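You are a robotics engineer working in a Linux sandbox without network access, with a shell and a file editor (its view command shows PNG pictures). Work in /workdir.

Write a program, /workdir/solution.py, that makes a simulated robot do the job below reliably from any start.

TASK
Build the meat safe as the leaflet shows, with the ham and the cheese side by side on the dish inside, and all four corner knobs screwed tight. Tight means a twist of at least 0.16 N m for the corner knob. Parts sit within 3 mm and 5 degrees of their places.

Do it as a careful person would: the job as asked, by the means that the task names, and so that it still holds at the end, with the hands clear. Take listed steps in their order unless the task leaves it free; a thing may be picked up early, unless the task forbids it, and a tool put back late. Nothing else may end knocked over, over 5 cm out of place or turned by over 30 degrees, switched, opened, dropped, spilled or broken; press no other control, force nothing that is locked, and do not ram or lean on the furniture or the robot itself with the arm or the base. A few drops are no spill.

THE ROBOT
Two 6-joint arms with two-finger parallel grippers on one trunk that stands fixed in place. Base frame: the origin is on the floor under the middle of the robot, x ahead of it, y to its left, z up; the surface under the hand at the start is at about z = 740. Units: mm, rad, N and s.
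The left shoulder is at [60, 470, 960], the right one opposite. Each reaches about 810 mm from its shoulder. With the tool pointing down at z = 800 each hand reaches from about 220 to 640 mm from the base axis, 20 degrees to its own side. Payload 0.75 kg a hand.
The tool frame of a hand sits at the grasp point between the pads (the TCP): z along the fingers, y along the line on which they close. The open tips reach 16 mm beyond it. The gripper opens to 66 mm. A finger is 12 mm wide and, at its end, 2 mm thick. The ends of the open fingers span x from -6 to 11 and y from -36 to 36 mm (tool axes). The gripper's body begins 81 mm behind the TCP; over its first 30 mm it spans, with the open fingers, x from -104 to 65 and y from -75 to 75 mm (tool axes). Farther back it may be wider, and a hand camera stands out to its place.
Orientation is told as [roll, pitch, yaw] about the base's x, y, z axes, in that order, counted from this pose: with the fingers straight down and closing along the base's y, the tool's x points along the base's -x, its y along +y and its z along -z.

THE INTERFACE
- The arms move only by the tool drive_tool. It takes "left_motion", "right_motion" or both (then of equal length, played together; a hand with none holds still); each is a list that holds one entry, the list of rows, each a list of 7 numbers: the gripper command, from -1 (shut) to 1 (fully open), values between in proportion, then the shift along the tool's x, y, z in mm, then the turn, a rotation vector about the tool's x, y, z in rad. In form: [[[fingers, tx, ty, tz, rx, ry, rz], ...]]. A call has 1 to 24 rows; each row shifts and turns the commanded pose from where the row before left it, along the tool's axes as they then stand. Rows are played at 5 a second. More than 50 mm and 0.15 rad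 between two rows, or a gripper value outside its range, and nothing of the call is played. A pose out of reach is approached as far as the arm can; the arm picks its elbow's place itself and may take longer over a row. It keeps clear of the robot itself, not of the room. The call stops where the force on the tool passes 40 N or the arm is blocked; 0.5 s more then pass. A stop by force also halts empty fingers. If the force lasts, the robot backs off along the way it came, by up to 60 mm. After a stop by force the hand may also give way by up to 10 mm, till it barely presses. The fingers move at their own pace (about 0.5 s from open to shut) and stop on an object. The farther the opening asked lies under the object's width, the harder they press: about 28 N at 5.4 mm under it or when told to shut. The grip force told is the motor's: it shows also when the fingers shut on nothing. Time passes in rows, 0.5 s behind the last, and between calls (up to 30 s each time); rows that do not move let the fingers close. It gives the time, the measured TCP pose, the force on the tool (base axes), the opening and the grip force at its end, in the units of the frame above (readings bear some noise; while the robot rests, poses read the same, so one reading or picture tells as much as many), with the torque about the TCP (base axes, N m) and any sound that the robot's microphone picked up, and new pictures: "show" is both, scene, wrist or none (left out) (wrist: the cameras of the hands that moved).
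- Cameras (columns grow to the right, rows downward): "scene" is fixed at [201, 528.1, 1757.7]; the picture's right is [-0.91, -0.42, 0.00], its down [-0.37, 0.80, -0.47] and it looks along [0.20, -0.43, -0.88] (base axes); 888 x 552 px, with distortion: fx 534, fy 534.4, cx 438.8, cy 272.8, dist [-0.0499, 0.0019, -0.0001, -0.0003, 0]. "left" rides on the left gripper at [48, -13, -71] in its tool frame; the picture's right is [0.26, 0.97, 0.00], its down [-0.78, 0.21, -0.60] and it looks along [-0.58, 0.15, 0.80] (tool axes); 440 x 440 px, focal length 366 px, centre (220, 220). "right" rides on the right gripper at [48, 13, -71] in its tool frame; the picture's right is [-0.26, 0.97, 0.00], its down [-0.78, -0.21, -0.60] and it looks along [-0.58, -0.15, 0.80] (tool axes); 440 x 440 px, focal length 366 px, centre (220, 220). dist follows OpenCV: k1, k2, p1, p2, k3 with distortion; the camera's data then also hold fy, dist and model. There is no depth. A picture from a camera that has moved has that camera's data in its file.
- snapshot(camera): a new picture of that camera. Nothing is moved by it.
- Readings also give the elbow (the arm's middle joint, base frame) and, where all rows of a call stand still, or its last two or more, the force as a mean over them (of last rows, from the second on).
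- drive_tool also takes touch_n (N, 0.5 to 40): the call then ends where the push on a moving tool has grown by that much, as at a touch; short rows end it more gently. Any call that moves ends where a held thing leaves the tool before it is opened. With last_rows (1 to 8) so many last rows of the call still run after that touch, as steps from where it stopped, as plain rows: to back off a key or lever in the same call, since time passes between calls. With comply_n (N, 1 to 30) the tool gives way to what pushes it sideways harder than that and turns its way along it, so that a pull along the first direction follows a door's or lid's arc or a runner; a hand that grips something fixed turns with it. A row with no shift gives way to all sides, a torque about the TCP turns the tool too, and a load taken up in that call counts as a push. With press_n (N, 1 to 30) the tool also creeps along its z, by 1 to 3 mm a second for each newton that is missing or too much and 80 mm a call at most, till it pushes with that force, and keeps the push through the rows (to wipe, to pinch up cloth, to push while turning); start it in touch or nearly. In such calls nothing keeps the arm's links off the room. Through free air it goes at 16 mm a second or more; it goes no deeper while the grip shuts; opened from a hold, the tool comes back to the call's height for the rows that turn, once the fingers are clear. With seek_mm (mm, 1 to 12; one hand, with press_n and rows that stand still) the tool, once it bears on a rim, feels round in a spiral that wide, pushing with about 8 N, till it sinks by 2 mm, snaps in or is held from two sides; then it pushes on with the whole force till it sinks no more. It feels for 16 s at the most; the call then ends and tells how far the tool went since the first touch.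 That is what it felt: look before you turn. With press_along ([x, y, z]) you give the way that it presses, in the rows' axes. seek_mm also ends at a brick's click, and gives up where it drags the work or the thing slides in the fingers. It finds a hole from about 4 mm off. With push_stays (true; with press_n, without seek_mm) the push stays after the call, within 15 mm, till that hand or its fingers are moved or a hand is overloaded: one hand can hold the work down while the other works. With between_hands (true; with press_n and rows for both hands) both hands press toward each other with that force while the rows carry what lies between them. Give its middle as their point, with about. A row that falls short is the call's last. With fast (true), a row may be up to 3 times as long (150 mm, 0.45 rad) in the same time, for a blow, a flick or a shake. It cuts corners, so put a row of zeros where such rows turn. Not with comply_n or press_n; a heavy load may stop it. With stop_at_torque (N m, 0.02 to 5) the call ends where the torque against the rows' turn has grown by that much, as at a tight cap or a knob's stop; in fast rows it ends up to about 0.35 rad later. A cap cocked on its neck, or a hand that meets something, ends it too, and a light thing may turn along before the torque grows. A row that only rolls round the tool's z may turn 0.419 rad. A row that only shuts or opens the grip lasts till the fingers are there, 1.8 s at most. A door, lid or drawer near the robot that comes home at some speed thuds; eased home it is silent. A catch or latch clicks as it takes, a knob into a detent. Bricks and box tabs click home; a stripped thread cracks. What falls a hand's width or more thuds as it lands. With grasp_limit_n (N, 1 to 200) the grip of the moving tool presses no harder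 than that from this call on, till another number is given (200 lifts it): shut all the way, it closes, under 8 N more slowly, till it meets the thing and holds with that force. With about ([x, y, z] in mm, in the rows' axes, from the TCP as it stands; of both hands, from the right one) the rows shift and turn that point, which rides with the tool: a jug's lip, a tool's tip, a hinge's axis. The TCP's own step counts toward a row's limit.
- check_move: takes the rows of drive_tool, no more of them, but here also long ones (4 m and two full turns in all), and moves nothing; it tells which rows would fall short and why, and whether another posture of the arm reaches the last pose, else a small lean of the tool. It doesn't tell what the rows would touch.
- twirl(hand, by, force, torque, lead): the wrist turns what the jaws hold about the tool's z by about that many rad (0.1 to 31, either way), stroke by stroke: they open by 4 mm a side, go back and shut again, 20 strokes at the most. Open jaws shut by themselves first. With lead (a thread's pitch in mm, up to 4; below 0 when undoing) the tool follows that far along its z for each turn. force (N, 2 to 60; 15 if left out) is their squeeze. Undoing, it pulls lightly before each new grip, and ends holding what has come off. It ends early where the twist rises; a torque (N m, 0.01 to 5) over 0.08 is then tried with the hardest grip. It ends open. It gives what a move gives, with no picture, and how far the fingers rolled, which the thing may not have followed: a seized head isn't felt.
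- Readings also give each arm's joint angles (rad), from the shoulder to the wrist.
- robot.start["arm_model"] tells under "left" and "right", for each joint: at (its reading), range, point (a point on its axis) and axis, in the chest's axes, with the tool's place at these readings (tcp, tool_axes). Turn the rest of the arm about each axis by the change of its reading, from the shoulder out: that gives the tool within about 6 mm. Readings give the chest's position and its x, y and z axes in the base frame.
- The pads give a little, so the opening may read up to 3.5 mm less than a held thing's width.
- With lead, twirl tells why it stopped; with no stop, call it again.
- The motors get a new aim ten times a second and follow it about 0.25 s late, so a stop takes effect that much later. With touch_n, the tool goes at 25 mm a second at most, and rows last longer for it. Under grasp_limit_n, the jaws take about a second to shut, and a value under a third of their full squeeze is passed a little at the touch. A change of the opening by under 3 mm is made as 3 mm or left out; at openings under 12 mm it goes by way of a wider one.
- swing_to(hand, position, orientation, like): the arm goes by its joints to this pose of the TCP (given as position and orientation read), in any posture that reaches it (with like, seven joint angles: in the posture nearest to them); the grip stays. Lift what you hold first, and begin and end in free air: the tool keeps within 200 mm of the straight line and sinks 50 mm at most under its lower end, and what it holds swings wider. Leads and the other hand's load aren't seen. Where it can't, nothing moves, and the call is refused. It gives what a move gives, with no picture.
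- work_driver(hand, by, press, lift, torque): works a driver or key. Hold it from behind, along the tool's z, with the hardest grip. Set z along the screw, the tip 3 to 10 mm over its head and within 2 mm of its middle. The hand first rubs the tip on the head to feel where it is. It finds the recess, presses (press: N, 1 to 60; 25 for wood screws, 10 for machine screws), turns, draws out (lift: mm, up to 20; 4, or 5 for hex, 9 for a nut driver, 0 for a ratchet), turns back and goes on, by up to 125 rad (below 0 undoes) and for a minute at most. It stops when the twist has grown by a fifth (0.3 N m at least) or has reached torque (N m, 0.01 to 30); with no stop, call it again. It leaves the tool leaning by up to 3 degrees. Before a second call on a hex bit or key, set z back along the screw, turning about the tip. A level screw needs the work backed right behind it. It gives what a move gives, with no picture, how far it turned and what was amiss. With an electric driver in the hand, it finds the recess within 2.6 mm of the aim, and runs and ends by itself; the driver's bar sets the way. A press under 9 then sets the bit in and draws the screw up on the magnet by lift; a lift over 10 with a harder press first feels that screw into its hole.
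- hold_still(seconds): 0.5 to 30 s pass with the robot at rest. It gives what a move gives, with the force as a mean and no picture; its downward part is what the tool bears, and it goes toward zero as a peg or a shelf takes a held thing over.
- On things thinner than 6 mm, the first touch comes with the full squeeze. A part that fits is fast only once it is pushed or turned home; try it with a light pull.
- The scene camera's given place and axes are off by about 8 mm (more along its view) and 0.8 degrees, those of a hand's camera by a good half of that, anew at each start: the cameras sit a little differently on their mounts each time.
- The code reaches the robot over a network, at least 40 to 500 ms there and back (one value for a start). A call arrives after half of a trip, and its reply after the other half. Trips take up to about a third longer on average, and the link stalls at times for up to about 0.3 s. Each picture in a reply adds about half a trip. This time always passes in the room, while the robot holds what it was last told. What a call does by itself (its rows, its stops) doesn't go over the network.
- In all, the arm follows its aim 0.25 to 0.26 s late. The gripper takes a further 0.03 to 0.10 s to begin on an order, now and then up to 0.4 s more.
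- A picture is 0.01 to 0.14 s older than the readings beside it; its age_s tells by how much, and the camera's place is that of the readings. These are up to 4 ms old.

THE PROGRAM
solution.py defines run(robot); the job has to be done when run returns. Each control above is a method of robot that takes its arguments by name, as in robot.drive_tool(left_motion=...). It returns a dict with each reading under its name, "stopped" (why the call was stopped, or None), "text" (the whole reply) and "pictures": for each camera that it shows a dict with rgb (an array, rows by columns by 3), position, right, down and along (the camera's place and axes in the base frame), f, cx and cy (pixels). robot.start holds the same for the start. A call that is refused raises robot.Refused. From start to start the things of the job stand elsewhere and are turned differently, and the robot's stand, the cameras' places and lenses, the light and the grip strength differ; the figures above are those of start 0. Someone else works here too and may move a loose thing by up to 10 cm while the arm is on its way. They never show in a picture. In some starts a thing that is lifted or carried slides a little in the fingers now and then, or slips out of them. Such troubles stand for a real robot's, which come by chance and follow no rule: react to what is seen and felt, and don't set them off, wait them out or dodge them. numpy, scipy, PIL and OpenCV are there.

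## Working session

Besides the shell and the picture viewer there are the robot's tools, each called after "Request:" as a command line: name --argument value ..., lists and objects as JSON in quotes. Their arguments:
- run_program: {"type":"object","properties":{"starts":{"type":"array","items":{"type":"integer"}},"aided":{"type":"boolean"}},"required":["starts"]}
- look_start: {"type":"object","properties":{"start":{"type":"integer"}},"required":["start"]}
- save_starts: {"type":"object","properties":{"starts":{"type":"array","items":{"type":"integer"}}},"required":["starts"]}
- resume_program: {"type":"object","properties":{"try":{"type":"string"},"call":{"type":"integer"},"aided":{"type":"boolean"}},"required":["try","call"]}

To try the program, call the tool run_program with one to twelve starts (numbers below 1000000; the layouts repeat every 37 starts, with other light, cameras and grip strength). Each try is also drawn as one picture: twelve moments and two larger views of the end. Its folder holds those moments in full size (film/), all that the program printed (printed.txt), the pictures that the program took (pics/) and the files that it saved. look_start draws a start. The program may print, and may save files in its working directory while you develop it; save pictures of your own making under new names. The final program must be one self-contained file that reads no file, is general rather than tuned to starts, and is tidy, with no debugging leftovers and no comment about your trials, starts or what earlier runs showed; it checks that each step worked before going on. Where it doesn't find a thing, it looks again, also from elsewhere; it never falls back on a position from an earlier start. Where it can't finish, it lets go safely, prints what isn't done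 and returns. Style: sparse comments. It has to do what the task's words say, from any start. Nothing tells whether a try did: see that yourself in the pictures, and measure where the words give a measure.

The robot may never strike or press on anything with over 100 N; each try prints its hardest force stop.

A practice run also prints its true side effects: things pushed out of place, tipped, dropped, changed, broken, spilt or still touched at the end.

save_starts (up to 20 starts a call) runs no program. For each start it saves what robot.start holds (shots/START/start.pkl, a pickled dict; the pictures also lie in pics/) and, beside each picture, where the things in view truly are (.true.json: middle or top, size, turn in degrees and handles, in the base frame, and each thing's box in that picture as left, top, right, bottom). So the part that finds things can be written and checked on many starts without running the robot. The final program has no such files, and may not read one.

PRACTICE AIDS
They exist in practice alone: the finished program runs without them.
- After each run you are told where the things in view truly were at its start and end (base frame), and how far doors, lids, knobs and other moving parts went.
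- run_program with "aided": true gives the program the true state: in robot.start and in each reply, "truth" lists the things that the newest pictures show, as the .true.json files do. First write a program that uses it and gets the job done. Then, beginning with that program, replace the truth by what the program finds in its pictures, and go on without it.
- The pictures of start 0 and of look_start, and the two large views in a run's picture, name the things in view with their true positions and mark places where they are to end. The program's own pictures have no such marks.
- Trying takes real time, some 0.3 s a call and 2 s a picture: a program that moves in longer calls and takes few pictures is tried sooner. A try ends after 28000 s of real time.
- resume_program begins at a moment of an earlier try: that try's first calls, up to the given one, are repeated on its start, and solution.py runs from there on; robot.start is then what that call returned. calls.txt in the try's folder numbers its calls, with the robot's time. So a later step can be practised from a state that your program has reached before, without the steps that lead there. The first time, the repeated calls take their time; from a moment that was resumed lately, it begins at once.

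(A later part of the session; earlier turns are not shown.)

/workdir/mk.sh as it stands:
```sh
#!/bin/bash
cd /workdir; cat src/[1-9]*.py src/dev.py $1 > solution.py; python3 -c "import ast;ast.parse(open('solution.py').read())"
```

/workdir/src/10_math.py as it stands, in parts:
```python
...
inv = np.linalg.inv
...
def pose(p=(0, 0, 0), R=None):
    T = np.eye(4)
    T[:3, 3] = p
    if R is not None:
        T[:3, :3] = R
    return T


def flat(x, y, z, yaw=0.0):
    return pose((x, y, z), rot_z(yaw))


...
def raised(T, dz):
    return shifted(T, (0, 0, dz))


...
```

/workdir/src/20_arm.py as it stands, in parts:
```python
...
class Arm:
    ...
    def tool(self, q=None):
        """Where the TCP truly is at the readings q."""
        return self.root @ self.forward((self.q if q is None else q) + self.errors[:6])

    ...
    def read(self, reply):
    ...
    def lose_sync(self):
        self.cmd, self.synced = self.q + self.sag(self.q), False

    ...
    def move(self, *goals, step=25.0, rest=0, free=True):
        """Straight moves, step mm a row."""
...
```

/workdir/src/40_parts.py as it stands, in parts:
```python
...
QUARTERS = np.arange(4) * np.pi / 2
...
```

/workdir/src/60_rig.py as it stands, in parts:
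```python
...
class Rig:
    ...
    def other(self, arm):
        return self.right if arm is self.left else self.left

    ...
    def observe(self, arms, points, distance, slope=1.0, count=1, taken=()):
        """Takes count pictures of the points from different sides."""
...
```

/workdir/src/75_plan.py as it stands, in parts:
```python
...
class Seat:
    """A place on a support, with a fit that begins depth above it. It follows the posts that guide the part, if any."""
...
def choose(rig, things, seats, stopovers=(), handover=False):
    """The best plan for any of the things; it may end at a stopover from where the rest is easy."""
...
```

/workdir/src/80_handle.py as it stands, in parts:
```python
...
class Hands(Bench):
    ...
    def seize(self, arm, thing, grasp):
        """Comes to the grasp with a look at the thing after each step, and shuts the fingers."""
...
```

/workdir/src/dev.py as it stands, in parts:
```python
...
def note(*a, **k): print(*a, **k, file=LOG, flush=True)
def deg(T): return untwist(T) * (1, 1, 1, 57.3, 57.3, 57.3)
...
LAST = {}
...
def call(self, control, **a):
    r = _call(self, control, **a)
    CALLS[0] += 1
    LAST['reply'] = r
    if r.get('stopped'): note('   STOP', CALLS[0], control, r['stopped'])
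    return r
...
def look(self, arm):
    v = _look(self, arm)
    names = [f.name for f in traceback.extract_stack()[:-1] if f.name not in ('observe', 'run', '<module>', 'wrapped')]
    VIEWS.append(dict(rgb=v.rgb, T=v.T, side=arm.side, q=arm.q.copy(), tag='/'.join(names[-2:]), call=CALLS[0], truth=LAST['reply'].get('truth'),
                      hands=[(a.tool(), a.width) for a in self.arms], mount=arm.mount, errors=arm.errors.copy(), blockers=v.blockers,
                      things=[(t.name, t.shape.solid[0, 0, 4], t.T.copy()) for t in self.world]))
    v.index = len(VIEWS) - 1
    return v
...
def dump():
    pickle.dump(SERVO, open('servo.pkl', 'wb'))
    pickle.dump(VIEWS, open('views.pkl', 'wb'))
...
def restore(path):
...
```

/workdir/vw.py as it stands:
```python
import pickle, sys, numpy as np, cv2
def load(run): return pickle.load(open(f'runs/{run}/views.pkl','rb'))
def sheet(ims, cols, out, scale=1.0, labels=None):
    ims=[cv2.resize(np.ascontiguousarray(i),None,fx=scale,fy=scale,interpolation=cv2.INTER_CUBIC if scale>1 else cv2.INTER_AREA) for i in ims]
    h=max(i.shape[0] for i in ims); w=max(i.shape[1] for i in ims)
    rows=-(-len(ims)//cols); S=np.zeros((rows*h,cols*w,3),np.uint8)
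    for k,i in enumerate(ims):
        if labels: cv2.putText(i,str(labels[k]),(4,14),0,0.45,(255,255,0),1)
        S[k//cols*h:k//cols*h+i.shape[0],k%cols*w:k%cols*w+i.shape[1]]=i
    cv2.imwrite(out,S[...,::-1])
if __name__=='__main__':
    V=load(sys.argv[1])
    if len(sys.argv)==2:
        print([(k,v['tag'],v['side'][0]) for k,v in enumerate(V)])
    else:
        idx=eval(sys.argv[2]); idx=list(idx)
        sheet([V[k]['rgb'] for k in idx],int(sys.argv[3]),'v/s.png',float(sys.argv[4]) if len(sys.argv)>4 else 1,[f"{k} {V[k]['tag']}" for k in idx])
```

```bash
cd /workdir && sed -n 217,240p runs/036_start102/log.txt | cut -c1-230; echo; sed -n 160,188p runs/036_start110/log.txt | cut -c1-300
```

```text
PLAN panel left 0.0 tilt 5 [  1.59  -0.43 117.11]   to [ -1.55 -24.43   7.35] call 767
   study panel [176, 177, 178] share 0.49 of 258 moved [-6.12  0.71  7.18 -2.16 -2.52  0.81] panel rack 178/226 [ 2.51  2.51 -0.17]
   try 0 23:-3.0(11.2) 20:-1.4(8.6) 19:-1.0(7.8) 18:-1.7(6.6) 18:-2.0(7.0) 18:-1.8(7.3) 18:-2.6(5.8) 18:-2.3(5.4) 18:-2.1(1.7) 18:-2.6(4.2) 10:+2.8(3.5) 10:+3.2(4.3) [ 1.7 -0.4  6.1]
   try 1 23:+0.9(1.0) 20:-0.4(2.3) 19:-0.5(0.4) 10:+2.9(1.3) 10:+3.2(2.8) [-4.7  0.6  8. ]
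   study panel [179, 180] share 0.51 of 137 moved [ 5.72  0.48 10.07  0.06  1.22  3.57] panel rack 110/141 [ 0.51 -0.53 -0.08]
   try 2 23:-1.9(3.5) 20:+0.7(3.4) 19:-5.3(9.8) 18:-0.8(0.7) 10:-4.9(8.1) 6:-0.7(1.2) 2:+0.5(2.0) -2:+2.5(2.2) -2:+0.5(1.3) [-1.7  1.7  1.6]
   study panel [181, 182] share 0.21 of 120 moved [ 0. -0.  0.  0. -0. -0.] panel rack 94/132 [-0.  0. -0.]
   study panel [181, 182] share 0.30 of 121 moved [ 0.  0.  0.  0. -0.  0.] panel rack 94/137 [-0.  0. -0.]
   sits? across 1.2 up -1.3 turn 0.2
   try 3 23:+2.0(4.0) 20:-5.0(7.5) 19:-0.6(3.2) 18:+0.2(1.4) 18:-1.4(1.5) 18:-1.1(1.4) 18:-0.0(0.3) 10:-3.8(7.3) 6:-0.2(0.4) 2:-0.8(2.9) -2:+2.7(0.6) -2:+0.9(1.1) [-0.1  1.3  3.5]
   study panel [183, 184] share 0.19 of 120 moved [ 0. -0.  0.  0. -0. -0.] panel rack 93/132 [-0.  0. -0.]
   study panel [183, 184] share 0.28 of 122 moved [-0.  0. -0. -0. -0.  0.] panel rack 96/138 [-0.  0. -0.]
   sits? across 1.5 up -0.8 turn 0.2
   study panel [185, 186, 187] share 0.49 of 270 moved [ 7.45  0.66 12.19 -0.48  0.5   2.96] panel rack 204/235 [-0.05  0.69 -0.05]
   try 4 23:-0.9(1.5) 20:+0.0(1.5) 19:+0.4(2.1) 18:-4.7(7.5) 18:-2.4(3.0) 18:+0.8(1.2) 18:-3.2(6.5) 18:+2.4(0.7) 10:-3.6(5.5) 6:-0.9(1.2) 2:+1.9(3.5) -2:-3.7(6.8) [-0.1  0.4  0.7]
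   study panel [188, 189] share 0.28 of 130 moved [ 0.  0.  0.  0. -0.  0.] panel rack 108/136 [ 0. -0.  0.]
   study panel [188, 189] share 0.28 of 131 moved [ 0. -0. -0.  0.  0. -0.] panel rack 113/137 [ 0. -0.  0.]
   sits? across 6.7 up -4.2 turn 0.7
   try 5 23:-0.4(0.9) 20:+0.2(2.7) 19:-3.6(5.7) 18:-0.4(0.3) 10:-2.5(5.7) 6:-0.0(1.0) 2:-2.7(5.2) [ 0.8 -0.2  1.8]
   study panel [190, 191] share 0.32 of 137 moved [ 0.  0.  0.  0. -0.  0.] panel rack 114/140 [ 0. -0.  0.]
   study panel [190, 191] share 0.35 of 130 moved [ 0.  0.  0. -0.  0.  0.] panel rack 114/139 [ 0. -0.  0.]
   sits? across 4.2 up 0.8 turn 0.7
   study panel [192, 193] share 0.45 of 158 moved [ 3.9   1.37 13.56  0.3   0.49  1.04] panel rack 119/141 [-0.46 -0.85  0.07]
   try 6 23:+0.8(1.2) 20:+0.4(1.3) 19:-1.5(0.7) 10:-3.2(5.8) 6:-0.2(0.7) 2:-3.1(5.6) [0.2 0.  1.2]

PLAN panel left 7.0 tilt 46 [-39.   0. 118.]  handover to [-97.   0.   0.] call 462
   refind panel [138] share 0.78 of 55 moved [ 0.4   0.18  0.14  0.    0.   -0.09]
   refind panel [138, 139] share 0.86 of 78 moved [ 0.27 -0.   -0.3   0.    0.   -0.04]
   refind panel [138, 139, 140] share 0.87 of 79 moved [ 0.37  0.05 -0.35  0.    0.   -0.01]
   shut 4.8 miss [ 0.66 -1.16  0.48  0.21  0.31  0.14]
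   study panel [141] share 1.00 of 22 moved [ 0.88  0.15 -0.21 -0.31 -0.64 -0.24]
   study panel [142, 143] share 0.90 of 62 moved [-2.27  0.03 -2.44  0.08 -0.45 -0.52]
   study panel [142, 143, 144] share 0.88 of 100 moved [-2.18  0.26 -1.39  0.17  0.26 -0.31]
   shut 4.8 miss [ 0.07 -0.83 -0.34  0.08  0.09 -0.26]
   study panel [145, 146] share 0.81 of 67 moved [ 3.12  0.86  3.7   0.14 -1.36 -0.31]
   study panel [147, 148, 149] share 0.89 of 187 moved [-4.21 -0.28  2.47 -0.15  2.31  0.52] base 90/108 [-0.15 -0.7  -0.14] post 249/384 [-0.28 -1.06 -1.19] post 301/338 [ 0.31 -0.36  0.03]
   try 0 133:-1.8(3.4) 130:-0.7(0.8) 129:+0.1(1.4) 128:+1.0(1.2) 128:-0.8(1.4) 128:-0.7(0.8) 120:+1.6(2.3) 120:+2.1(0.7) 108:+6.5(8.3) 96:+10.4(12.0) [-6.9 -0.2 10.8]
   try 1 133:+2.0(1.6) 130:-0.2(0.9) 129:-0.1(1.5) 128:+0.9(1.2) 128:+1.1(1.4) 128:+1.2(0.6) 120:+2.6(2.3) 120:+2.9(1.6) [0.1 0.4 3.5]
   study panel [150, 151] share 0.29 of 108 moved [ 0.  0.  0. -0. -0.  0.] base 75/89 [-0.  0.  0.] post 100/195 [-0.  0. -0.] post 205/220 [ 0.  0. -0.]
   try 2 133:+0.7(0.9) 130:-0.9(0.9) 129:-1.7(1.2) 128:-0.5(0.9) 120:+3.3(1.1) 120:+2.9(0.6) [-0.6  1.1  3.6]
   try 3 133:-1.1(2.2) 130:-0.2(1.8) 129:-0.5(1.4) 128:-0.6(0.7) 120:+4.4(2.2) 120:+2.4(1.2) 108:+4.1(3.8) 96:+5.7(8.9) 84:+3.9(10.1) 72:+5.4(12.3) 60:+9.7(23.0) [-10.1   0.8  14.1]
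   study panel [152, 153, 154] share 0.17 of 175 moved [ 0.  0.  0. -0.  0.  0.] base 87/107 [-0.  0.  0.] post 285/447 [-0.  0. -0.] post 295/318 [ 0.  0. -0.]
   try 4 133:+0.9(0.7) 130:+0.0(0.6) 129:-1.0(0.8) 120:+0.2(1.8) 108:+0.6(6.1) 96:+5.4(9.3) 84:+7.5(14.0) [-6.7  0.9  9.2]
   try 5 133:+0.6(0.6) 130:-1.9(0.6) 129:-1.0(0.9) 128:+0.6(0.7) 120:+5.1(3.3) 120:+3.6(4.3) [-1.4  2.5  7.4]
   study panel [155, 156] share 0.32 of 117 moved [ 0. -0.  0. -0.  0.  0.] base 66/86 [-0.  0.  0.] post 122/278 [-0.  0. -0.] post 177/194 [ 0.  0. -0.]
   try 6 133:+0.8(1.8) 130:-0.6(0.6) 129:+0.2(0.8) 120:+2.7(1.2) 120:+3.4(1.6) [-1.1  1.6  7.2]
   try 7 133:-1.2(0.4) 130:+1.8(1.3) 129:+0.2(0.8) 120:+2.6(2.1) 120:+3.2(2.4) [-2.1  1.3  4.9]
   study panel [157, 158, 159] share 0.17 of 230 moved [ 0. -0.  0.  0.  0.  0.] base 83/126 [-0.  0.  0.] post 210/443 [-0.  0. -0.] post 267/275 [ 0.  0. -0.]
   try 8 133:+0.1(2.0) 130:-0.4(0.7) 129:-1.1(0.5) 120:+2.5(1.4) 120:+3.5(1.4) [1.  3.4 3.5]
   try 9 133:+0.5(1.1) 130:-0.4(0.3) 129:-0.0(0.9) 128:+0.3(1.1) 128:-0.5(0.9) 120:+1.7(2.3) 120:+2.4(2.3) 108:+5.7(10.7) 96:+5.8(13.3) 84:+5.5(14.2) 72:+4.3(15.5) 60:+3.7(2.7) 48:+3.2(5.1) 36:+2.1(8.1) 27:+3.2(9.0) 20:+1.6(9.0) 15:+3.6(8.2) 11:+6.7(8.6) 7:+9.3(11.0) [-6.   1.6 10.8]
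   study panel [160, 161] share 0.25 of 148 moved [ 0.  0.  0. -0. -0.  0.] base 89/99 [-0.  0.  0.] post 191/315 [-0.  0. -0.] post 150/150 [ 0.  0. -0.]
   try 10 133:+4.0(0.5) 130:+1.1(0.6) 129:-0.5(0.7) 120:-1.4(0.8) 108:+0.3(0.9) 96:+0.1(0.4) 84:-1.2(0.2) 72:+0.0(0.6) 60:+0.1(0.6) 48:+0.2(0.4) 36:+1.6(2.4) 27:+3.1(4.9) 21:+8.3(6.6) [-2.8  1.4  8.9]
   try 11 133:-0.7(1.7) 130:+0.5(0.3) 129:-1.0(0.6) 120:-0.1(0.8) 108:+0.3(1.0) 96:+0.8(0.2) 84:-0.0(0.4) 72:+0.5(1.2) 60:+0.6(1.0) 48:+0.5(1.4) 36:+2.9(1.4) 27:+4.6(4.1) 21:+6.6(6.8) 15:+8.6(8.8) [-4.   0.6  9.4]
TROUBLE the panel does not go in
```

```bash
cd /workdir && python3 vw.py 036_start102 "[141,142,143,144,145,146,147,148]" 4 1
```

```text
(no output)
```

View /workdir/v/s.png

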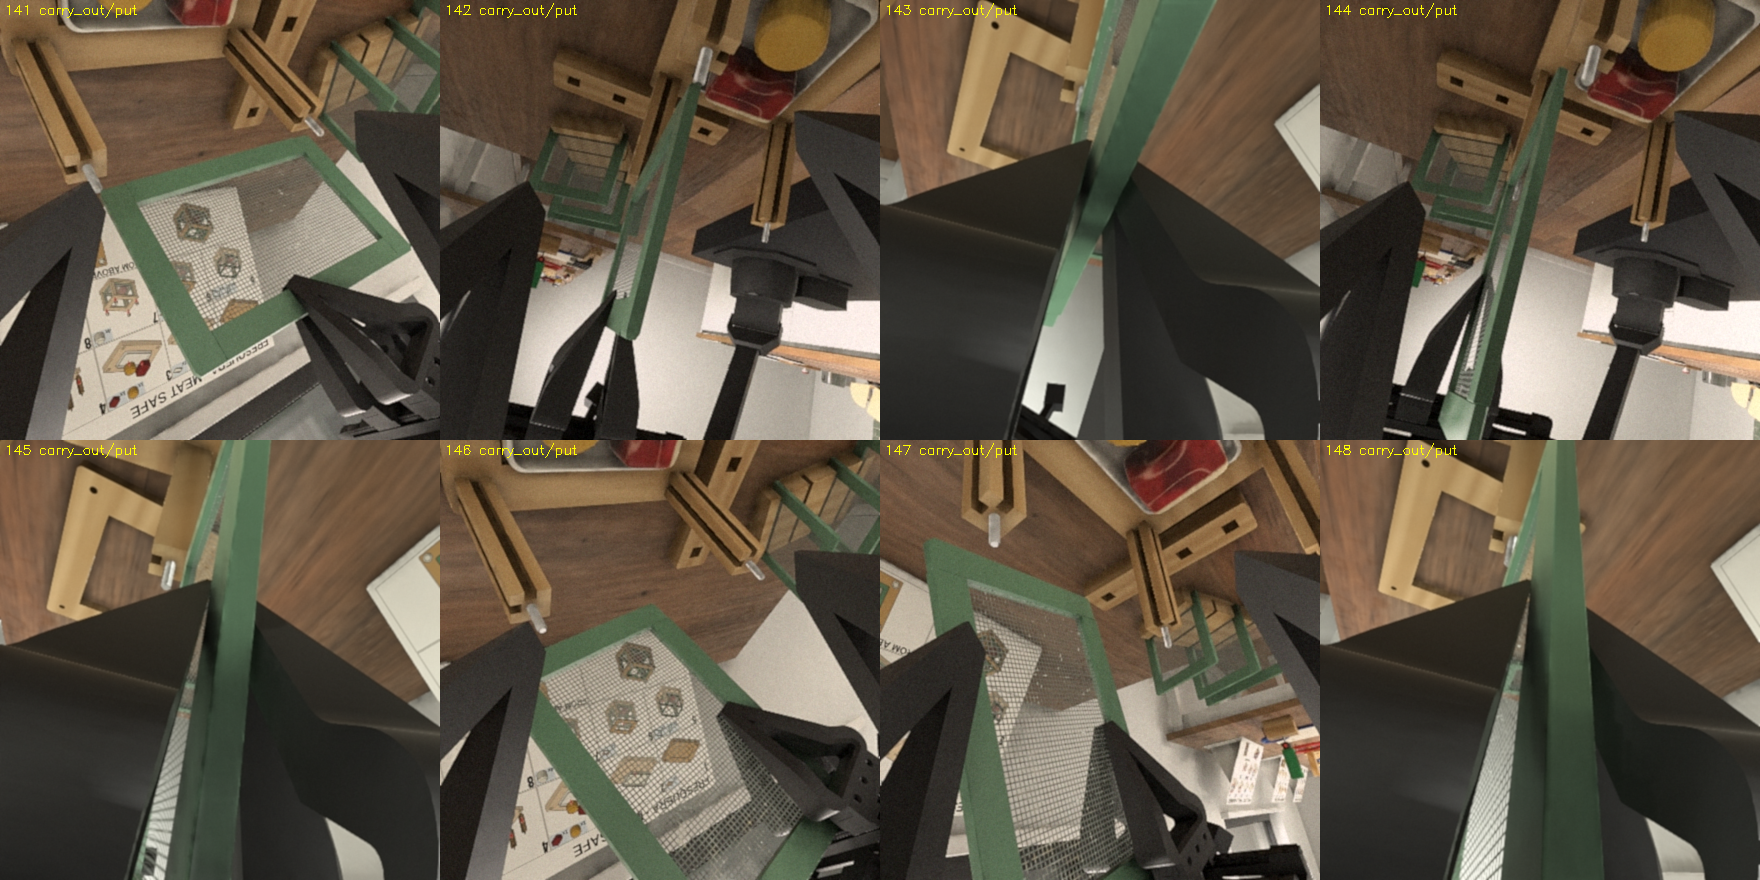

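```bash
cd /workdir && cat > st.py <<'E'
import re,sys,glob,collections
R=collections.defaultdict(list)
for f in sorted(sum([glob.glob(f'runs/{r}_*/log.txt') for r in sys.argv[1:]],[])):
    txt=open(f).read().split('FAILED')[0]
    for blk in re.split(r'(?=PLAN )',txt)[1:]:
        name=blk.split()[1]
        n=len(re.findall(r'try \d+',blk))
        R[name].append(str(n)+('!' if 'TROUBLE' in blk else ''))
for k,v in R.items(): print(k,' '.join(v))
E
python3 st.py 030 036; grep -h -A3 "PLAN panel" runs/036_start10[3468]/log.txt runs/036_start112/log.txt >/dev/null; for s in 103 104 106 108 112; do sed -n '/CHECKPOINT set_post_0/,/CHECKPOINT set_frame/p' runs/036_start$s/log.txt | grep "try\|PLAN" | cut -c1-215; done
```

```text
dish 3 2 5 3 4 1 3 1 1 1 1 1 1 1 1 1 1 1
ham 1 1 1 1 12! 12! 10 0! 12! 1 12! 12! 2 6 0! 0! 0! 0! 0! 0! 0! 0! 0! 0! 1 1 1 1 1 1 0! 0! 0! 0! 0! 0! 0! 0! 1 0! 1 0! 0! 0! 0! 0! 0! 0! 0! 0! 0! 1 0! 0! 0! 0! 0! 0! 0! 0! 0! 0! 1 1
cheese 2 3 1 1 2 1 2 1 1 1 1
post 5 1 3 2 1 1 1 3 1 1 3 1 2 2 2 1 5 1 1 3 2 1 1 1 1 1 1 1 1 1 1 1 5 1 1 1 1 1 1 1 2 1 9 1 1
panel 1 1 1 1 1 1 1 1 1 1 12! 12! 12! 12! 12! 12! 3! 1 1 1 1 1 2 1 1 1 1 1 1 1 1 1 1 1 12! 12! 12! 12! 12! 12! 12! 12! 12! 12! 1 1 1 1
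top 1 1 1 0! 1 1 1 1
knob 1 1 1 1 1 1 1 3 1 1 1 1 1 1 1 1 1 1 4 1 1 1 1 1 1 1 3 1 1 1
lid 1 1 0! 1 1 1 3
PLAN panel left 5.3 tilt 34 [-13.   0. 118.]  handover to [  0. -72.   0.] call 463
   try 0 133:-6.1(3.1) 130:-2.5(2.3) 129:-2.6(0.9) 128:-1.7(2.5) 128:-1.3(3.4) 128:-0.6(2.1) 128:+0.3(1.4) 128:-4.2(1.5) 128:-1.7(0.7) 120:+1.6(0.6) 120:+1.5(0.7) 108:+1.7(2.2) 96:+1.2(1.3) 84:+1.7(1.7) 72:+1.1(1.0)
PLAN panel left 5.6 tilt 46 [-26.   0. 118.]  handover to [-97.   0.   0.] call 538
   try 0 133:+1.1(0.5) 130:+0.2(1.3) 129:-0.9(1.1) 128:+0.1(1.8) 128:+1.1(0.9) 120:+0.3(0.7) 108:+1.3(0.6) 96:+1.5(1.4) 84:+1.6(0.9) 72:+0.9(0.9) 60:+2.0(0.4) 48:+2.4(0.3) 36:+1.7(0.8) 27:+1.2(0.7) 21:+0.2(0.5) 15:-
PLAN panel left 6.3 tilt 34 [-39.   0. 118.]  handover to [97.  0.  0.] call 605
   try 0 133:-3.8(0.6) 130:-2.8(1.3) 129:-1.7(1.7) 128:+0.6(2.1) 128:+0.7(3.0) 128:+0.6(0.4) 120:-3.2(1.2) 108:+0.4(2.0) 96:+1.2(1.4) 84:+0.9(1.2) 72:-0.4(2.2) 60:+2.3(1.1) 48:+1.9(0.9) 36:+2.0(0.6) 27:+1.5(0.3) 21:
PLAN panel left 2.6 tilt 40 [-26.   0. 118.]   to [ 0. 72.  0.] call 676
   try 0 133:-6.3(1.0) 130:-5.7(1.8) 129:-5.6(2.1) 128:-5.0(1.9) 128:-3.3(0.1) 120:-1.2(0.9) 108:-0.5(0.6) 96:-0.3(0.5) 84:+0.0(0.7) 72:-0.9(1.3) 60:-0.5(1.0) 48:+0.2(1.5) 36:-0.0(1.9) 27:+0.9(1.0) 21:+2.8(1.0) 15:+
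PLAN top frame right 0.5 tilt 0 [  0.  -71.3   7. ]   to [  0.   0. 136.] call 730
   try 0 33:-5.0(1.3) 30:-3.0(1.5) 29:-1.8(1.8) 28:-1.0(0.2) 20:+3.0(3.1) 20:-0.3(0.8) 15:+1.2(0.5) 11:+0.8(0.7) 7:+1.0(0.9) 3:+1.9(0.3) -1:+1.9(0.5) [ 0.  -0.2  3.3]
PLAN panel left 1.7 tilt 28 [-26.   0. 118.]   to [  0. -72.   0.] call 373
   try 0 133:-0.1(0.8) 130:+1.5(0.6) 129:-1.4(1.4) 128:-0.2(1.5) 128:-0.0(1.2) 128:+0.3(1.2) 128:+0.5(0.9) 120:-3.3(0.3) 108:-2.4(0.7) 96:-0.7(1.4) 84:+1.6(1.0) 72:-1.5(0.8) 60:-0.3(1.2) 48:-1.4(1.4) 36:-1.7(1.3) 27
PLAN panel left 5.6 tilt 46 [-26.   0. 118.]  handover to [-97.   0.   0.] call 426
   try 0 133:-1.8(2.3) 130:+0.1(1.3) 129:+0.0(1.4) 128:-0.4(1.4) 128:-2.5(1.7) 128:-0.3(1.5) 128:-0.2(1.3) 128:+0.0(1.9) 128:+0.4(1.8) 128:+0.6(0.5) 120:+4.3(6.3) 120:+5.3(6.6) [0.7 0.9 6.2]
   try 1 133:+0.6(2.5) 130:+2.3(2.5) 129:+1.1(1.3) 128:-0.7(0.3) 120:+1.5(1.0) 120:-0.4(1.6) 108:+0.5(0.5) 96:-0.0(1.8) 84:-0.1(1.1) 72:-1.2(1.3) 60:-0.6(1.6) 48:-1.0(0.3) 36:+0.2(0.4) 27:+0.1(0.9) 20:+0.2(0.0) 15:+
PLAN panel left 0.4 tilt 0 [-13.   0. 118.]   to [97.  0.  0.] call 507
   try 0 133:-2.6(1.8) 130:-2.2(1.6) 129:-1.7(1.6) 128:-1.0(0.7) 120:-0.2(0.6) 108:+0.2(1.1) 96:-0.3(0.5) 84:-1.8(1.7) 72:-0.9(1.1) 60:-1.4(0.5) 48:-0.7(0.1) 36:-0.3(0.6) 27:+0.7(0.6) 21:+0.6(0.6) 15:+0.7(1.2) 11:+1
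PLAN panel left 0.8 tilt 11 [-13.   0. 118.]   to [ 0. 72.  0.] call 558
   try 0 133:+1.5(4.1) 130:+1.1(2.4) 129:+1.6(1.8) 128:+1.4(2.7) 128:+1.1(3.2) 128:+0.8(2.8) 128:+0.6(1.3) 128:+2.7(1.9) 128:+0.8(1.8) 128:+0.2(0.7) 120:-1.9(1.0) 108:-5.1(2.3) 96:-2.8(2.0) 84:+0.6(1.4) 72:+0.8(0.5)
PLAN top frame right 0.5 tilt 0 [  0.  -71.3   7. ]   to [  0.   0. 136.] call 615
PLAN top frame right 0.8 tilt 11 [  0.  -71.3   7. ]   to [  0.   0. 136.] call 627
   try 0 33:-0.8(1.6) 30:-3.0(2.3) 29:-3.1(2.4) 28:-0.6(2.0) 28:-0.2(2.3) 28:-1.2(0.9) 20:-0.1(0.9) 15:-0.8(1.5) 11:-0.4(0.7) 7:-0.4(0.7) 3:-0.2(1.0) -1:+1.8(1.2) -2:+3.2(1.7) [ 0.5 -0.2  7.7]
PLAN panel left 3.7 tilt 28 [-52.   0. 118.]   to [  0. -72.   0.] call 540
   try 0 133:-4.1(1.4) 130:-1.6(0.8) 129:-3.2(1.7) 128:-2.4(0.8) 120:-0.9(1.8) 108:-1.4(1.3) 96:-1.5(1.9) 84:-0.9(1.3) 72:+3.9(1.2) 60:+0.8(0.9) 48:+0.7(1.4) 36:+1.0(0.7) 27:+1.1(1.1) 21:+0.7(1.6) 15:-0.9(1.7) 11:+0
PLAN panel left 7.3 tilt 28 [-39.   0. 118.]  handover to [-97.   0.   0.] call 589
   try 0 133:+3.0(2.0) 130:-0.5(1.0) 129:-1.9(1.9) 128:-2.2(1.4) 128:-0.6(0.4) 120:+1.9(0.7) 120:+0.2(2.0) 108:+0.5(0.8) 96:+1.5(1.4) 84:+1.6(0.9) 72:+1.9(0.9) 60:+1.0(1.1) 48:+1.0(0.3) 36:+1.1(1.1) 27:+1.3(1.3) 20:
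PLAN panel left 0.2 tilt 0 [-13.   0. 118.]   to [97.  0.  0.] call 662
   try 0 133:+0.7(1.3) 130:+1.0(0.9) 129:+1.1(0.3) 120:-2.3(1.0) 108:+1.6(0.2) 96:+1.5(0.4) 84:-0.3(0.5) 72:-1.5(0.7) 60:-0.9(1.1) 48:-1.3(1.0) 36:-1.6(1.6) 27:-1.3(1.2) 21:-0.3(0.8) 15:-0.8(0.6) 11:-0.0(0.7) 7:-0.7
PLAN panel left 0.4 tilt 20 [ 13.   0. 118.]   to [ 0. 72.  0.] call 710
   try 0 133:-0.1(1.2) 130:-1.3(0.6) 129:-0.1(0.6) 120:+2.5(0.7) 120:+0.0(1.3) 108:-0.4(0.8) 96:+0.5(0.5) 84:+0.4(1.0) 72:+0.2(1.6) 60:+0.2(1.5) 48:-0.1(1.2) 36:+0.7(1.4) 27:-0.1(1.9) 20:+0.1(1.6) 15:-0.0(1.3) 11:+0
PLAN top frame right 0.9 tilt 20 [  0.  -71.3   7. ]   to [  0.   0. 136.] call 761
   try 0 33:-2.4(1.7) 30:-1.1(1.7) 29:-1.4(1.7) 28:-3.7(2.0) 28:-2.7(1.0) 20:+3.6(1.2) 20:+0.8(0.7) 15:+1.0(1.3) 11:-0.3(1.0) 7:-0.0(1.2) 3:+1.0(0.4) -1:+2.0(1.5) [ 0.1 -0.8  5.4]
PLAN panel left 6.1 tilt 34 [-13.   0. 118.]  handover to [  0. -72.   0.] call 499
   try 0 133:-5.4(2.5) 130:-3.9(1.6) 129:-3.1(0.8) 120:-2.6(1.0) 108:-2.1(1.0) 96:-2.2(1.8) 84:+0.5(1.0) 72:-1.4(1.3) 60:-0.6(0.8) 48:-1.4(1.6) 36:-0.9(2.0) 27:-0.2(1.7) 21:-0.9(1.7) 15:-0.9(1.1) 11:-2.1(2.2) 7:-1.2
PLAN panel left 6.1 tilt 46 [-26.   0. 118.]  handover to [-97.   0.   0.] call 568
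   try 0 133:-0.9(1.3) 130:+0.8(1.6) 129:-0.9(0.8) 120:-0.1(1.1) 108:-0.1(0.6) 96:+0.3(0.9) 84:+0.3(1.1) 72:+0.3(0.9) 60:-0.5(1.2) 48:+0.0(1.5) 36:-0.4(1.3) 27:-0.5(1.5) 21:-0.2(1.5) 15:-0.6(1.7) 11:-0.3(1.9) 7:-0.1
PLAN panel left 3.4 tilt 34 [-13.   0. 118.]   to [97.  0.  0.] call 634
   try 0 133:-10.7(3.2) 130:-9.2(3.0) 129:-8.1(3.2) 128:-6.6(1.2) 128:+0.3(1.5) 128:-5.4(1.9) 128:+3.5(0.8) 120:-5.6(1.7) 108:-6.8(2.6) 96:-5.0(3.0) 84:-2.6(2.6) 72:-4.8(3.0) 60:-2.2(1.7) 48:-3.2(1.7) 36:-3.1(1.8) 2
PLAN panel left 3.1 tilt 28 [-39.   0. 118.]   to [ 0. 72.  0.] call 687
   try 0 133:-7.7(2.7) 130:-7.0(0.5) 129:-2.6(0.7) 120:-4.7(2.0) 108:-5.0(2.0) 96:-4.7(1.7) 84:-2.4(1.5) 72:-3.5(1.4) 60:-1.9(1.4) 48:-2.4(1.1) 36:-2.9(1.4) 27:-2.9(1.1) 21:+0.8(1.2) 15:-4.0(1.9) 11:-2.5(0.8) 7:-0.8
PLAN top frame right 0.5 tilt 0 [  0.  -71.3   7. ]   to [  0.   0. 136.] call 739
   try 0 33:-1.0(2.2) 30:-1.8(1.3) 29:-2.0(1.4) 28:-3.1(2.1) 28:-2.4(1.9) 28:-2.1(0.8) 20:+0.3(0.8) 15:+0.0(0.8) 11:-0.6(1.4) 7:-0.3(1.6) 3:-0.2(1.0) -1:+1.1(0.5) [ 0.7 -0.4  1.9]
PLAN panel left 0.9 tilt 20 [ 13.   0. 118.]   to [  0. -72.   0.] call 482
   try 0 133:+0.3(1.8) 130:+2.4(2.4) 129:+0.5(2.1) 128:+1.5(1.1) 128:-1.1(0.6) 120:+0.1(1.0) 108:-0.2(1.6) 96:+3.1(0.6) 84:+0.3(0.3) 72:-0.3(0.8) 60:-0.1(1.1) 48:-0.3(0.6) 36:+1.0(0.1) 27:+0.1(0.4) 21:-0.0(0.4) 15:-
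PLAN panel left 6.8 tilt 51 [-26.   0. 118.]  handover to [-97.   0.   0.] call 531
   try 0 133:+2.1(1.0) 130:+2.2(0.7) 129:-0.2(0.7) 120:+0.4(0.9) 108:-2.4(0.7) 96:-1.1(0.1) 84:+0.8(0.7) 72:-0.6(0.5) 60:-0.7(1.0) 48:-0.6(1.0) 36:+0.0(1.3) 27:-0.3(0.9) 21:-2.3(2.0) 15:-0.1(1.0) 11:-0.6(1.1) 7:-0.3
PLAN panel left 0.0 tilt 0 [  0.   0. 118.]   to [97.  0.  0.] call 602
   try 0 133:+1.6(1.1) 130:-0.2(2.3) 129:+0.1(1.8) 128:+0.9(1.4) 128:-1.6(2.6) 128:-1.8(1.7) 128:-1.6(0.2) 120:+1.1(0.9) 108:+2.3(1.0) 96:+0.6(1.2) 84:+0.3(1.7) 72:+0.1(1.1) 60:-0.2(1.1) 48:+0.5(1.2) 36:+0.6(1.0) 27
PLAN panel left 0.0 tilt 0 [  0.   0. 118.]   to [ 0. 72.  0.] call 656
   try 0 133:+1.8(3.5) 130:+1.8(2.0) 129:-1.0(1.7) 128:+0.1(2.1) 128:+0.2(1.7) 128:+0.3(2.3) 128:-1.4(1.3) 128:+1.7(1.4) 128:+0.5(1.6) 128:-0.7(0.6) 120:+0.3(1.2) 108:+1.0(1.0) 96:+1.2(1.7) 84:-0.1(1.4) 72:+0.9(0.7)
PLAN top frame right 1.5 tilt 20 [  0.  -71.3   7. ]   to [  0.   0. 136.] call 713
   try 0 33:-0.5(1.5) 30:-2.0(1.4) 29:-1.2(1.0) 28:-0.1(0.8) 20:+0.2(1.5) 15:-0.1(1.2) 11:-2.0(1.1) 7:-1.8(0.4) 3:-0.8(1.4) -1:+1.4(1.3) [ 0.  -0.1  1.5]
```

```bash
cd /workdir && cat > exp15.py <<'E'

def truth_of(name):
    t = LAST['reply'].get('truth') or []
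    return next(((x['centre'], x['yaw'], x['tilt']) for x in t if name in x['name']), None)

def run(robot):
    LAST['robot'] = robot
    self = job = restore(CK)
    try:
        job.call('hold_still', seconds=0.5)
        for a in job.arms: a.lose_sync()
        spots = lambda x, *turns: [Seat(self.base, flat(x, 0, 0, a + turn)) for a in QUARTERS[::2] for turn in turns]
        p = choose(job, [job.ham], spots(35, 0), spots(-35, 0) + spots(-15, 0, 0.5, -0.5, 1, -1, np.pi / 2))
        note('lean', deg(inv(p.grasp.pose) @ p.grasp.entry), p.grasp.pose[:3, 3])
        job.ham.shape.width = 54; 
        job.ham.shape.width = 53.5
        arm = p.arm
        job.seize(arm, job.ham, p.grasp)
        job.look(arm); note(arm.width, truth_of('ham'), LAST['reply'].get(arm.side + '_gripper_force'))
        start = arm.tool()
        for z in (4, 8, 12, 16, 24, 40, 40, 40):
            arm.move(raised(start, z), step=4, free=False, rest=3)
            g = LAST['reply'].get(arm.side + '_gripper_force')
            job.look(arm); note(z, arm.width, truth_of('ham'), g)
        job.observe([job.other(arm)], arm.tool()[:3, 3], 200, 0.4, 2)
        note(arm.width, truth_of('ham'))
    except Failed as e: print('FAILED', e); traceback.print_exc()
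    finally: dump()
E
(echo "CK='/workdir/runs/036_start100/ck_set_dish.pkl'"; cat exp15.py) > exp15a.py; ./mk.sh exp15a.py
```

```text
(no output)
```

Request:
resume_program --try "036_start100" --call 133 --aided true

```text
start 100: the program ran to its end; ended at 385 s after 36 calls; force stops 0; side effects: safe ham is still touched; picture: runs/037_start100/film.png
truly, at the start (base frame, mm): safe base middle [379.0, 90.0, 754.0], turned -86.0 degrees; larder dish middle [560.0, 118.0, 749.0], turned -90.0 degrees; piece of ham middle [577.0, -83.0, 759.0], turned -164.0 degrees; small cheese middle [697.0, -140.0, 758.0], turned 162.0 degrees; corner post middle [308.0, 257.0, 829.0], turned -90.0 degrees; corner post middle [368.0, 257.0, 829.0], turned -180.0 degrees; corner post middle [428.0, 257.0, 829.0], turned -90.0 degrees; corner post middle [488.0, 258.0, 829.0], turned 0.0 degrees; long mesh panel middle [440.0, 507.0, 810.0], turned -7.0 degrees; short mesh panel middle [434.0, 460.0, 810.0], turned -7.0 degrees; long mesh panel middle [428.0, 412.0, 810.0], turned -7.0 degrees; short mesh panel middle [422.0, 365.0, 810.0], turned -7.0 degrees; top frame middle [405.0, -171.0, 746.0], turned -93.0 degrees; mesh lid middle [749.0, -307.0, 759.0], turned 4.0 degrees; corner knob middle [380.0, -339.0, 750.0], turned -85.0 degrees; corner knob middle [304.0, -430.0, 750.0], turned -53.0 degrees
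truly, at the end (base frame, mm): safe base middle [379.0, 90.0, 754.0], turned -86.0 degrees; larder dish middle [380.0, 90.0, 774.0], turned 94.0 degrees; piece of ham middle [578.0, -82.0, 791.0], turned -160.0 degrees; small cheese middle [697.0, -140.0, 758.0], turned 162.0 degrees; corner post middle [308.0, 257.0, 829.0], turned -90.0 degrees; corner post middle [368.0, 257.0, 829.0], turned -180.0 degrees; corner post middle [428.0, 257.0, 829.0], turned -90.0 degrees; corner post middle [488.0, 258.0, 829.0], turned 0.0 degrees; long mesh panel middle [440.0, 507.0, 810.0], turned -7.0 degrees; short mesh panel middle [434.0, 460.0, 810.0], turned -7.0 degrees; long mesh panel middle [428.0, 412.0, 810.0], turned -7.0 degrees; short mesh panel middle [422.0, 365.0, 810.0], turned -7.0 degrees; top frame middle [405.0, -171.0, 746.0], turned -93.0 degrees; mesh lid middle [749.0, -307.0, 759.0], turned 4.0 degrees; corner knob middle [380.0, -339.0, 750.0], turned -85.0 degrees; corner knob middle [304.0, -430.0, 750.0], turned -53.0 degrees
```

```bash
cd /workdir && cat runs/037_start100/log.txt; (echo "CK='/workdir/runs/036_start111/ck_set_dish.pkl'"; cat exp15.py) > exp15a.py; ./mk.sh exp15a.py
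```

```text
lean [-0.55  3.32 -1.51 15.07 -0.   -5.5 ] [ 0.  0. 29.]
   refind ham [0] share 0.60 of 53 moved [-0.36 -0.96 -0.01  0.   -0.   -0.13]
   refind ham [0, 1] share 0.60 of 53 moved [ 0.08 -0.11 -0.43  0.   -0.    0.27]
   refind ham [0, 1, 2] share 0.53 of 53 moved [-0.25 -0.13 -1.06  0.   -0.    0.38]
   shut 53.6 miss [-1.05 -2.38  1.26  0.48 -0.17 -0.22]
53.6 ([579.0, -82.0, 759.0], -163.0, 1) None
4 53.6 ([578.0, -82.0, 760.0], -163.0, 2) 4.2
8 51.4 ([580.0, -82.0, 761.0], -161.0, 7) 4.2
12 51.4 ([578.0, -83.0, 761.0], -161.0, 7) 4.5
16 51.1 ([577.0, -85.0, 761.0], -161.0, 8) 2.7
24 50.3 ([577.0, -84.0, 768.0], -160.0, 9) 4.6
40 50.3 ([579.0, -84.0, 788.0], -161.0, 9) 4.9
40 50.3 ([578.0, -83.0, 788.0], -160.0, 9) 4.9
40 50.3 ([578.0, -83.0, 789.0], -160.0, 9) 4.8
50.3 ([578.0, -82.0, 791.0], -160.0, 9)
```

Request:
resume_program --try "036_start111" --call 138 --aided true

```text
start 111: the program ran to its end; ended at 393 s after 36 calls; force stops 0; side effects: safe ham is still touched; picture: runs/038_start111/film.png
truly, at the start (base frame, mm): safe base middle [375.0, 69.0, 754.0], turned -88.0 degrees; larder dish middle [608.0, 68.0, 749.0], turned -82.0 degrees; piece of ham middle [635.0, -78.0, 759.0], turned -5.0 degrees; small cheese middle [608.0, -222.0, 758.0], turned -171.0 degrees; corner post middle [359.0, 231.0, 829.0], turned -90.0 degrees; corner post middle [419.0, 231.0, 829.0], turned -180.0 degrees; corner post middle [479.0, 231.0, 829.0], turned -90.0 degrees; corner post middle [539.0, 231.0, 829.0], turned 0.0 degrees; long mesh panel middle [435.0, 438.0, 810.0], turned 2.0 degrees; short mesh panel middle [437.0, 390.0, 810.0], turned 2.0 degrees; long mesh panel middle [439.0, 342.0, 810.0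], turned 2.0 degrees; short mesh panel middle [441.0, 294.0, 810.0], turned 2.0 degrees; top frame middle [383.0, -214.0, 746.0], turned -98.0 degrees; mesh lid middle [621.0, -412.0, 759.0], turned 39.0 degrees; corner knob middle [346.0, -374.0, 750.0], turned 147.0 degrees; corner knob middle [277.0, -401.0, 750.0], turned -40.0 degrees
truly, at the end (base frame, mm): safe base middle [375.0, 69.0, 754.0], turned -88.0 degrees; larder dish middle [374.0, 70.0, 774.0], turned -88.0 degrees; piece of ham middle [635.0, -79.0, 791.0], turned -3.0 degrees; corner post middle [359.0, 231.0, 829.0], turned -90.0 degrees; corner post middle [419.0, 231.0, 829.0], turned -180.0 degrees; corner post middle [479.0, 231.0, 829.0], turned -90.0 degrees; corner post middle [539.0, 231.0, 829.0], turned 0.0 degrees; long mesh panel middle [435.0, 438.0, 810.0], turned 2.0 degrees; short mesh panel middle [437.0, 390.0, 810.0], turned 2.0 degrees; long mesh panel middle [439.0, 342.0, 810.0], turned 2.0 degrees; short mesh panel middle [441.0, 294.0, 810.0], turned 2.0 degrees; top frame middle [383.0, -214.0, 746.0], turned -98.0 degrees; mesh lid middle [621.0, -412.0, 759.0], turned 39.0 degrees; corner knob middle [346.0, -374.0, 750.0], turned 147.0 degrees; corner knob middle [277.0, -401.0, 750.0], turned -40.0 degrees; corner knob middle [469.0, -385.0, 750.0], turned 67.0 degrees
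```

```bash
cd /workdir && cat runs/038_start111/log.txt; python3 vw.py 037_start100 "[2,3,11,12,13]" 5 0.8
```

```text
lean [ -2.61   4.45  -3.82  17.97  -0.   -12.29] [ 0.  0. 29.]
   refind ham [0] share 0.78 of 46 moved [-2.08 -2.04 -0.52 -0.    0.    0.69]
   refind ham [0, 1] share 0.63 of 49 moved [-0.03 -0.7  -0.04 -0.    0.    0.14]
   refind ham [0, 1, 2] share 0.59 of 51 moved [-0.04 -1.    0.13 -0.    0.    0.19]
   shut 55.5 miss [-1.44 -0.33  0.64 -0.02 -0.25  0.16]
55.5 ([636.0, -77.0, 759.0], -5.0, 0) None
4 55.5 ([636.0, -77.0, 759.0], -5.0, 0) 4.6
8 55.4 ([634.0, -77.0, 759.0], -4.0, 1) 4.2
12 54.8 ([633.0, -79.0, 760.0], -4.0, 2) 3.3
16 53.2 ([635.0, -78.0, 762.0], -3.0, 5) 2.8
24 52.9 ([633.0, -79.0, 767.0], -3.0, 5) 4.1
40 52.9 ([634.0, -80.0, 784.0], -3.0, 5) 3.9
40 52.9 ([637.0, -77.0, 790.0], -3.0, 6) 3.8
40 52.9 ([635.0, -78.0, 789.0], -3.0, 5) 4.0
52.9 ([635.0, -79.0, 791.0], -3.0, 5)
```

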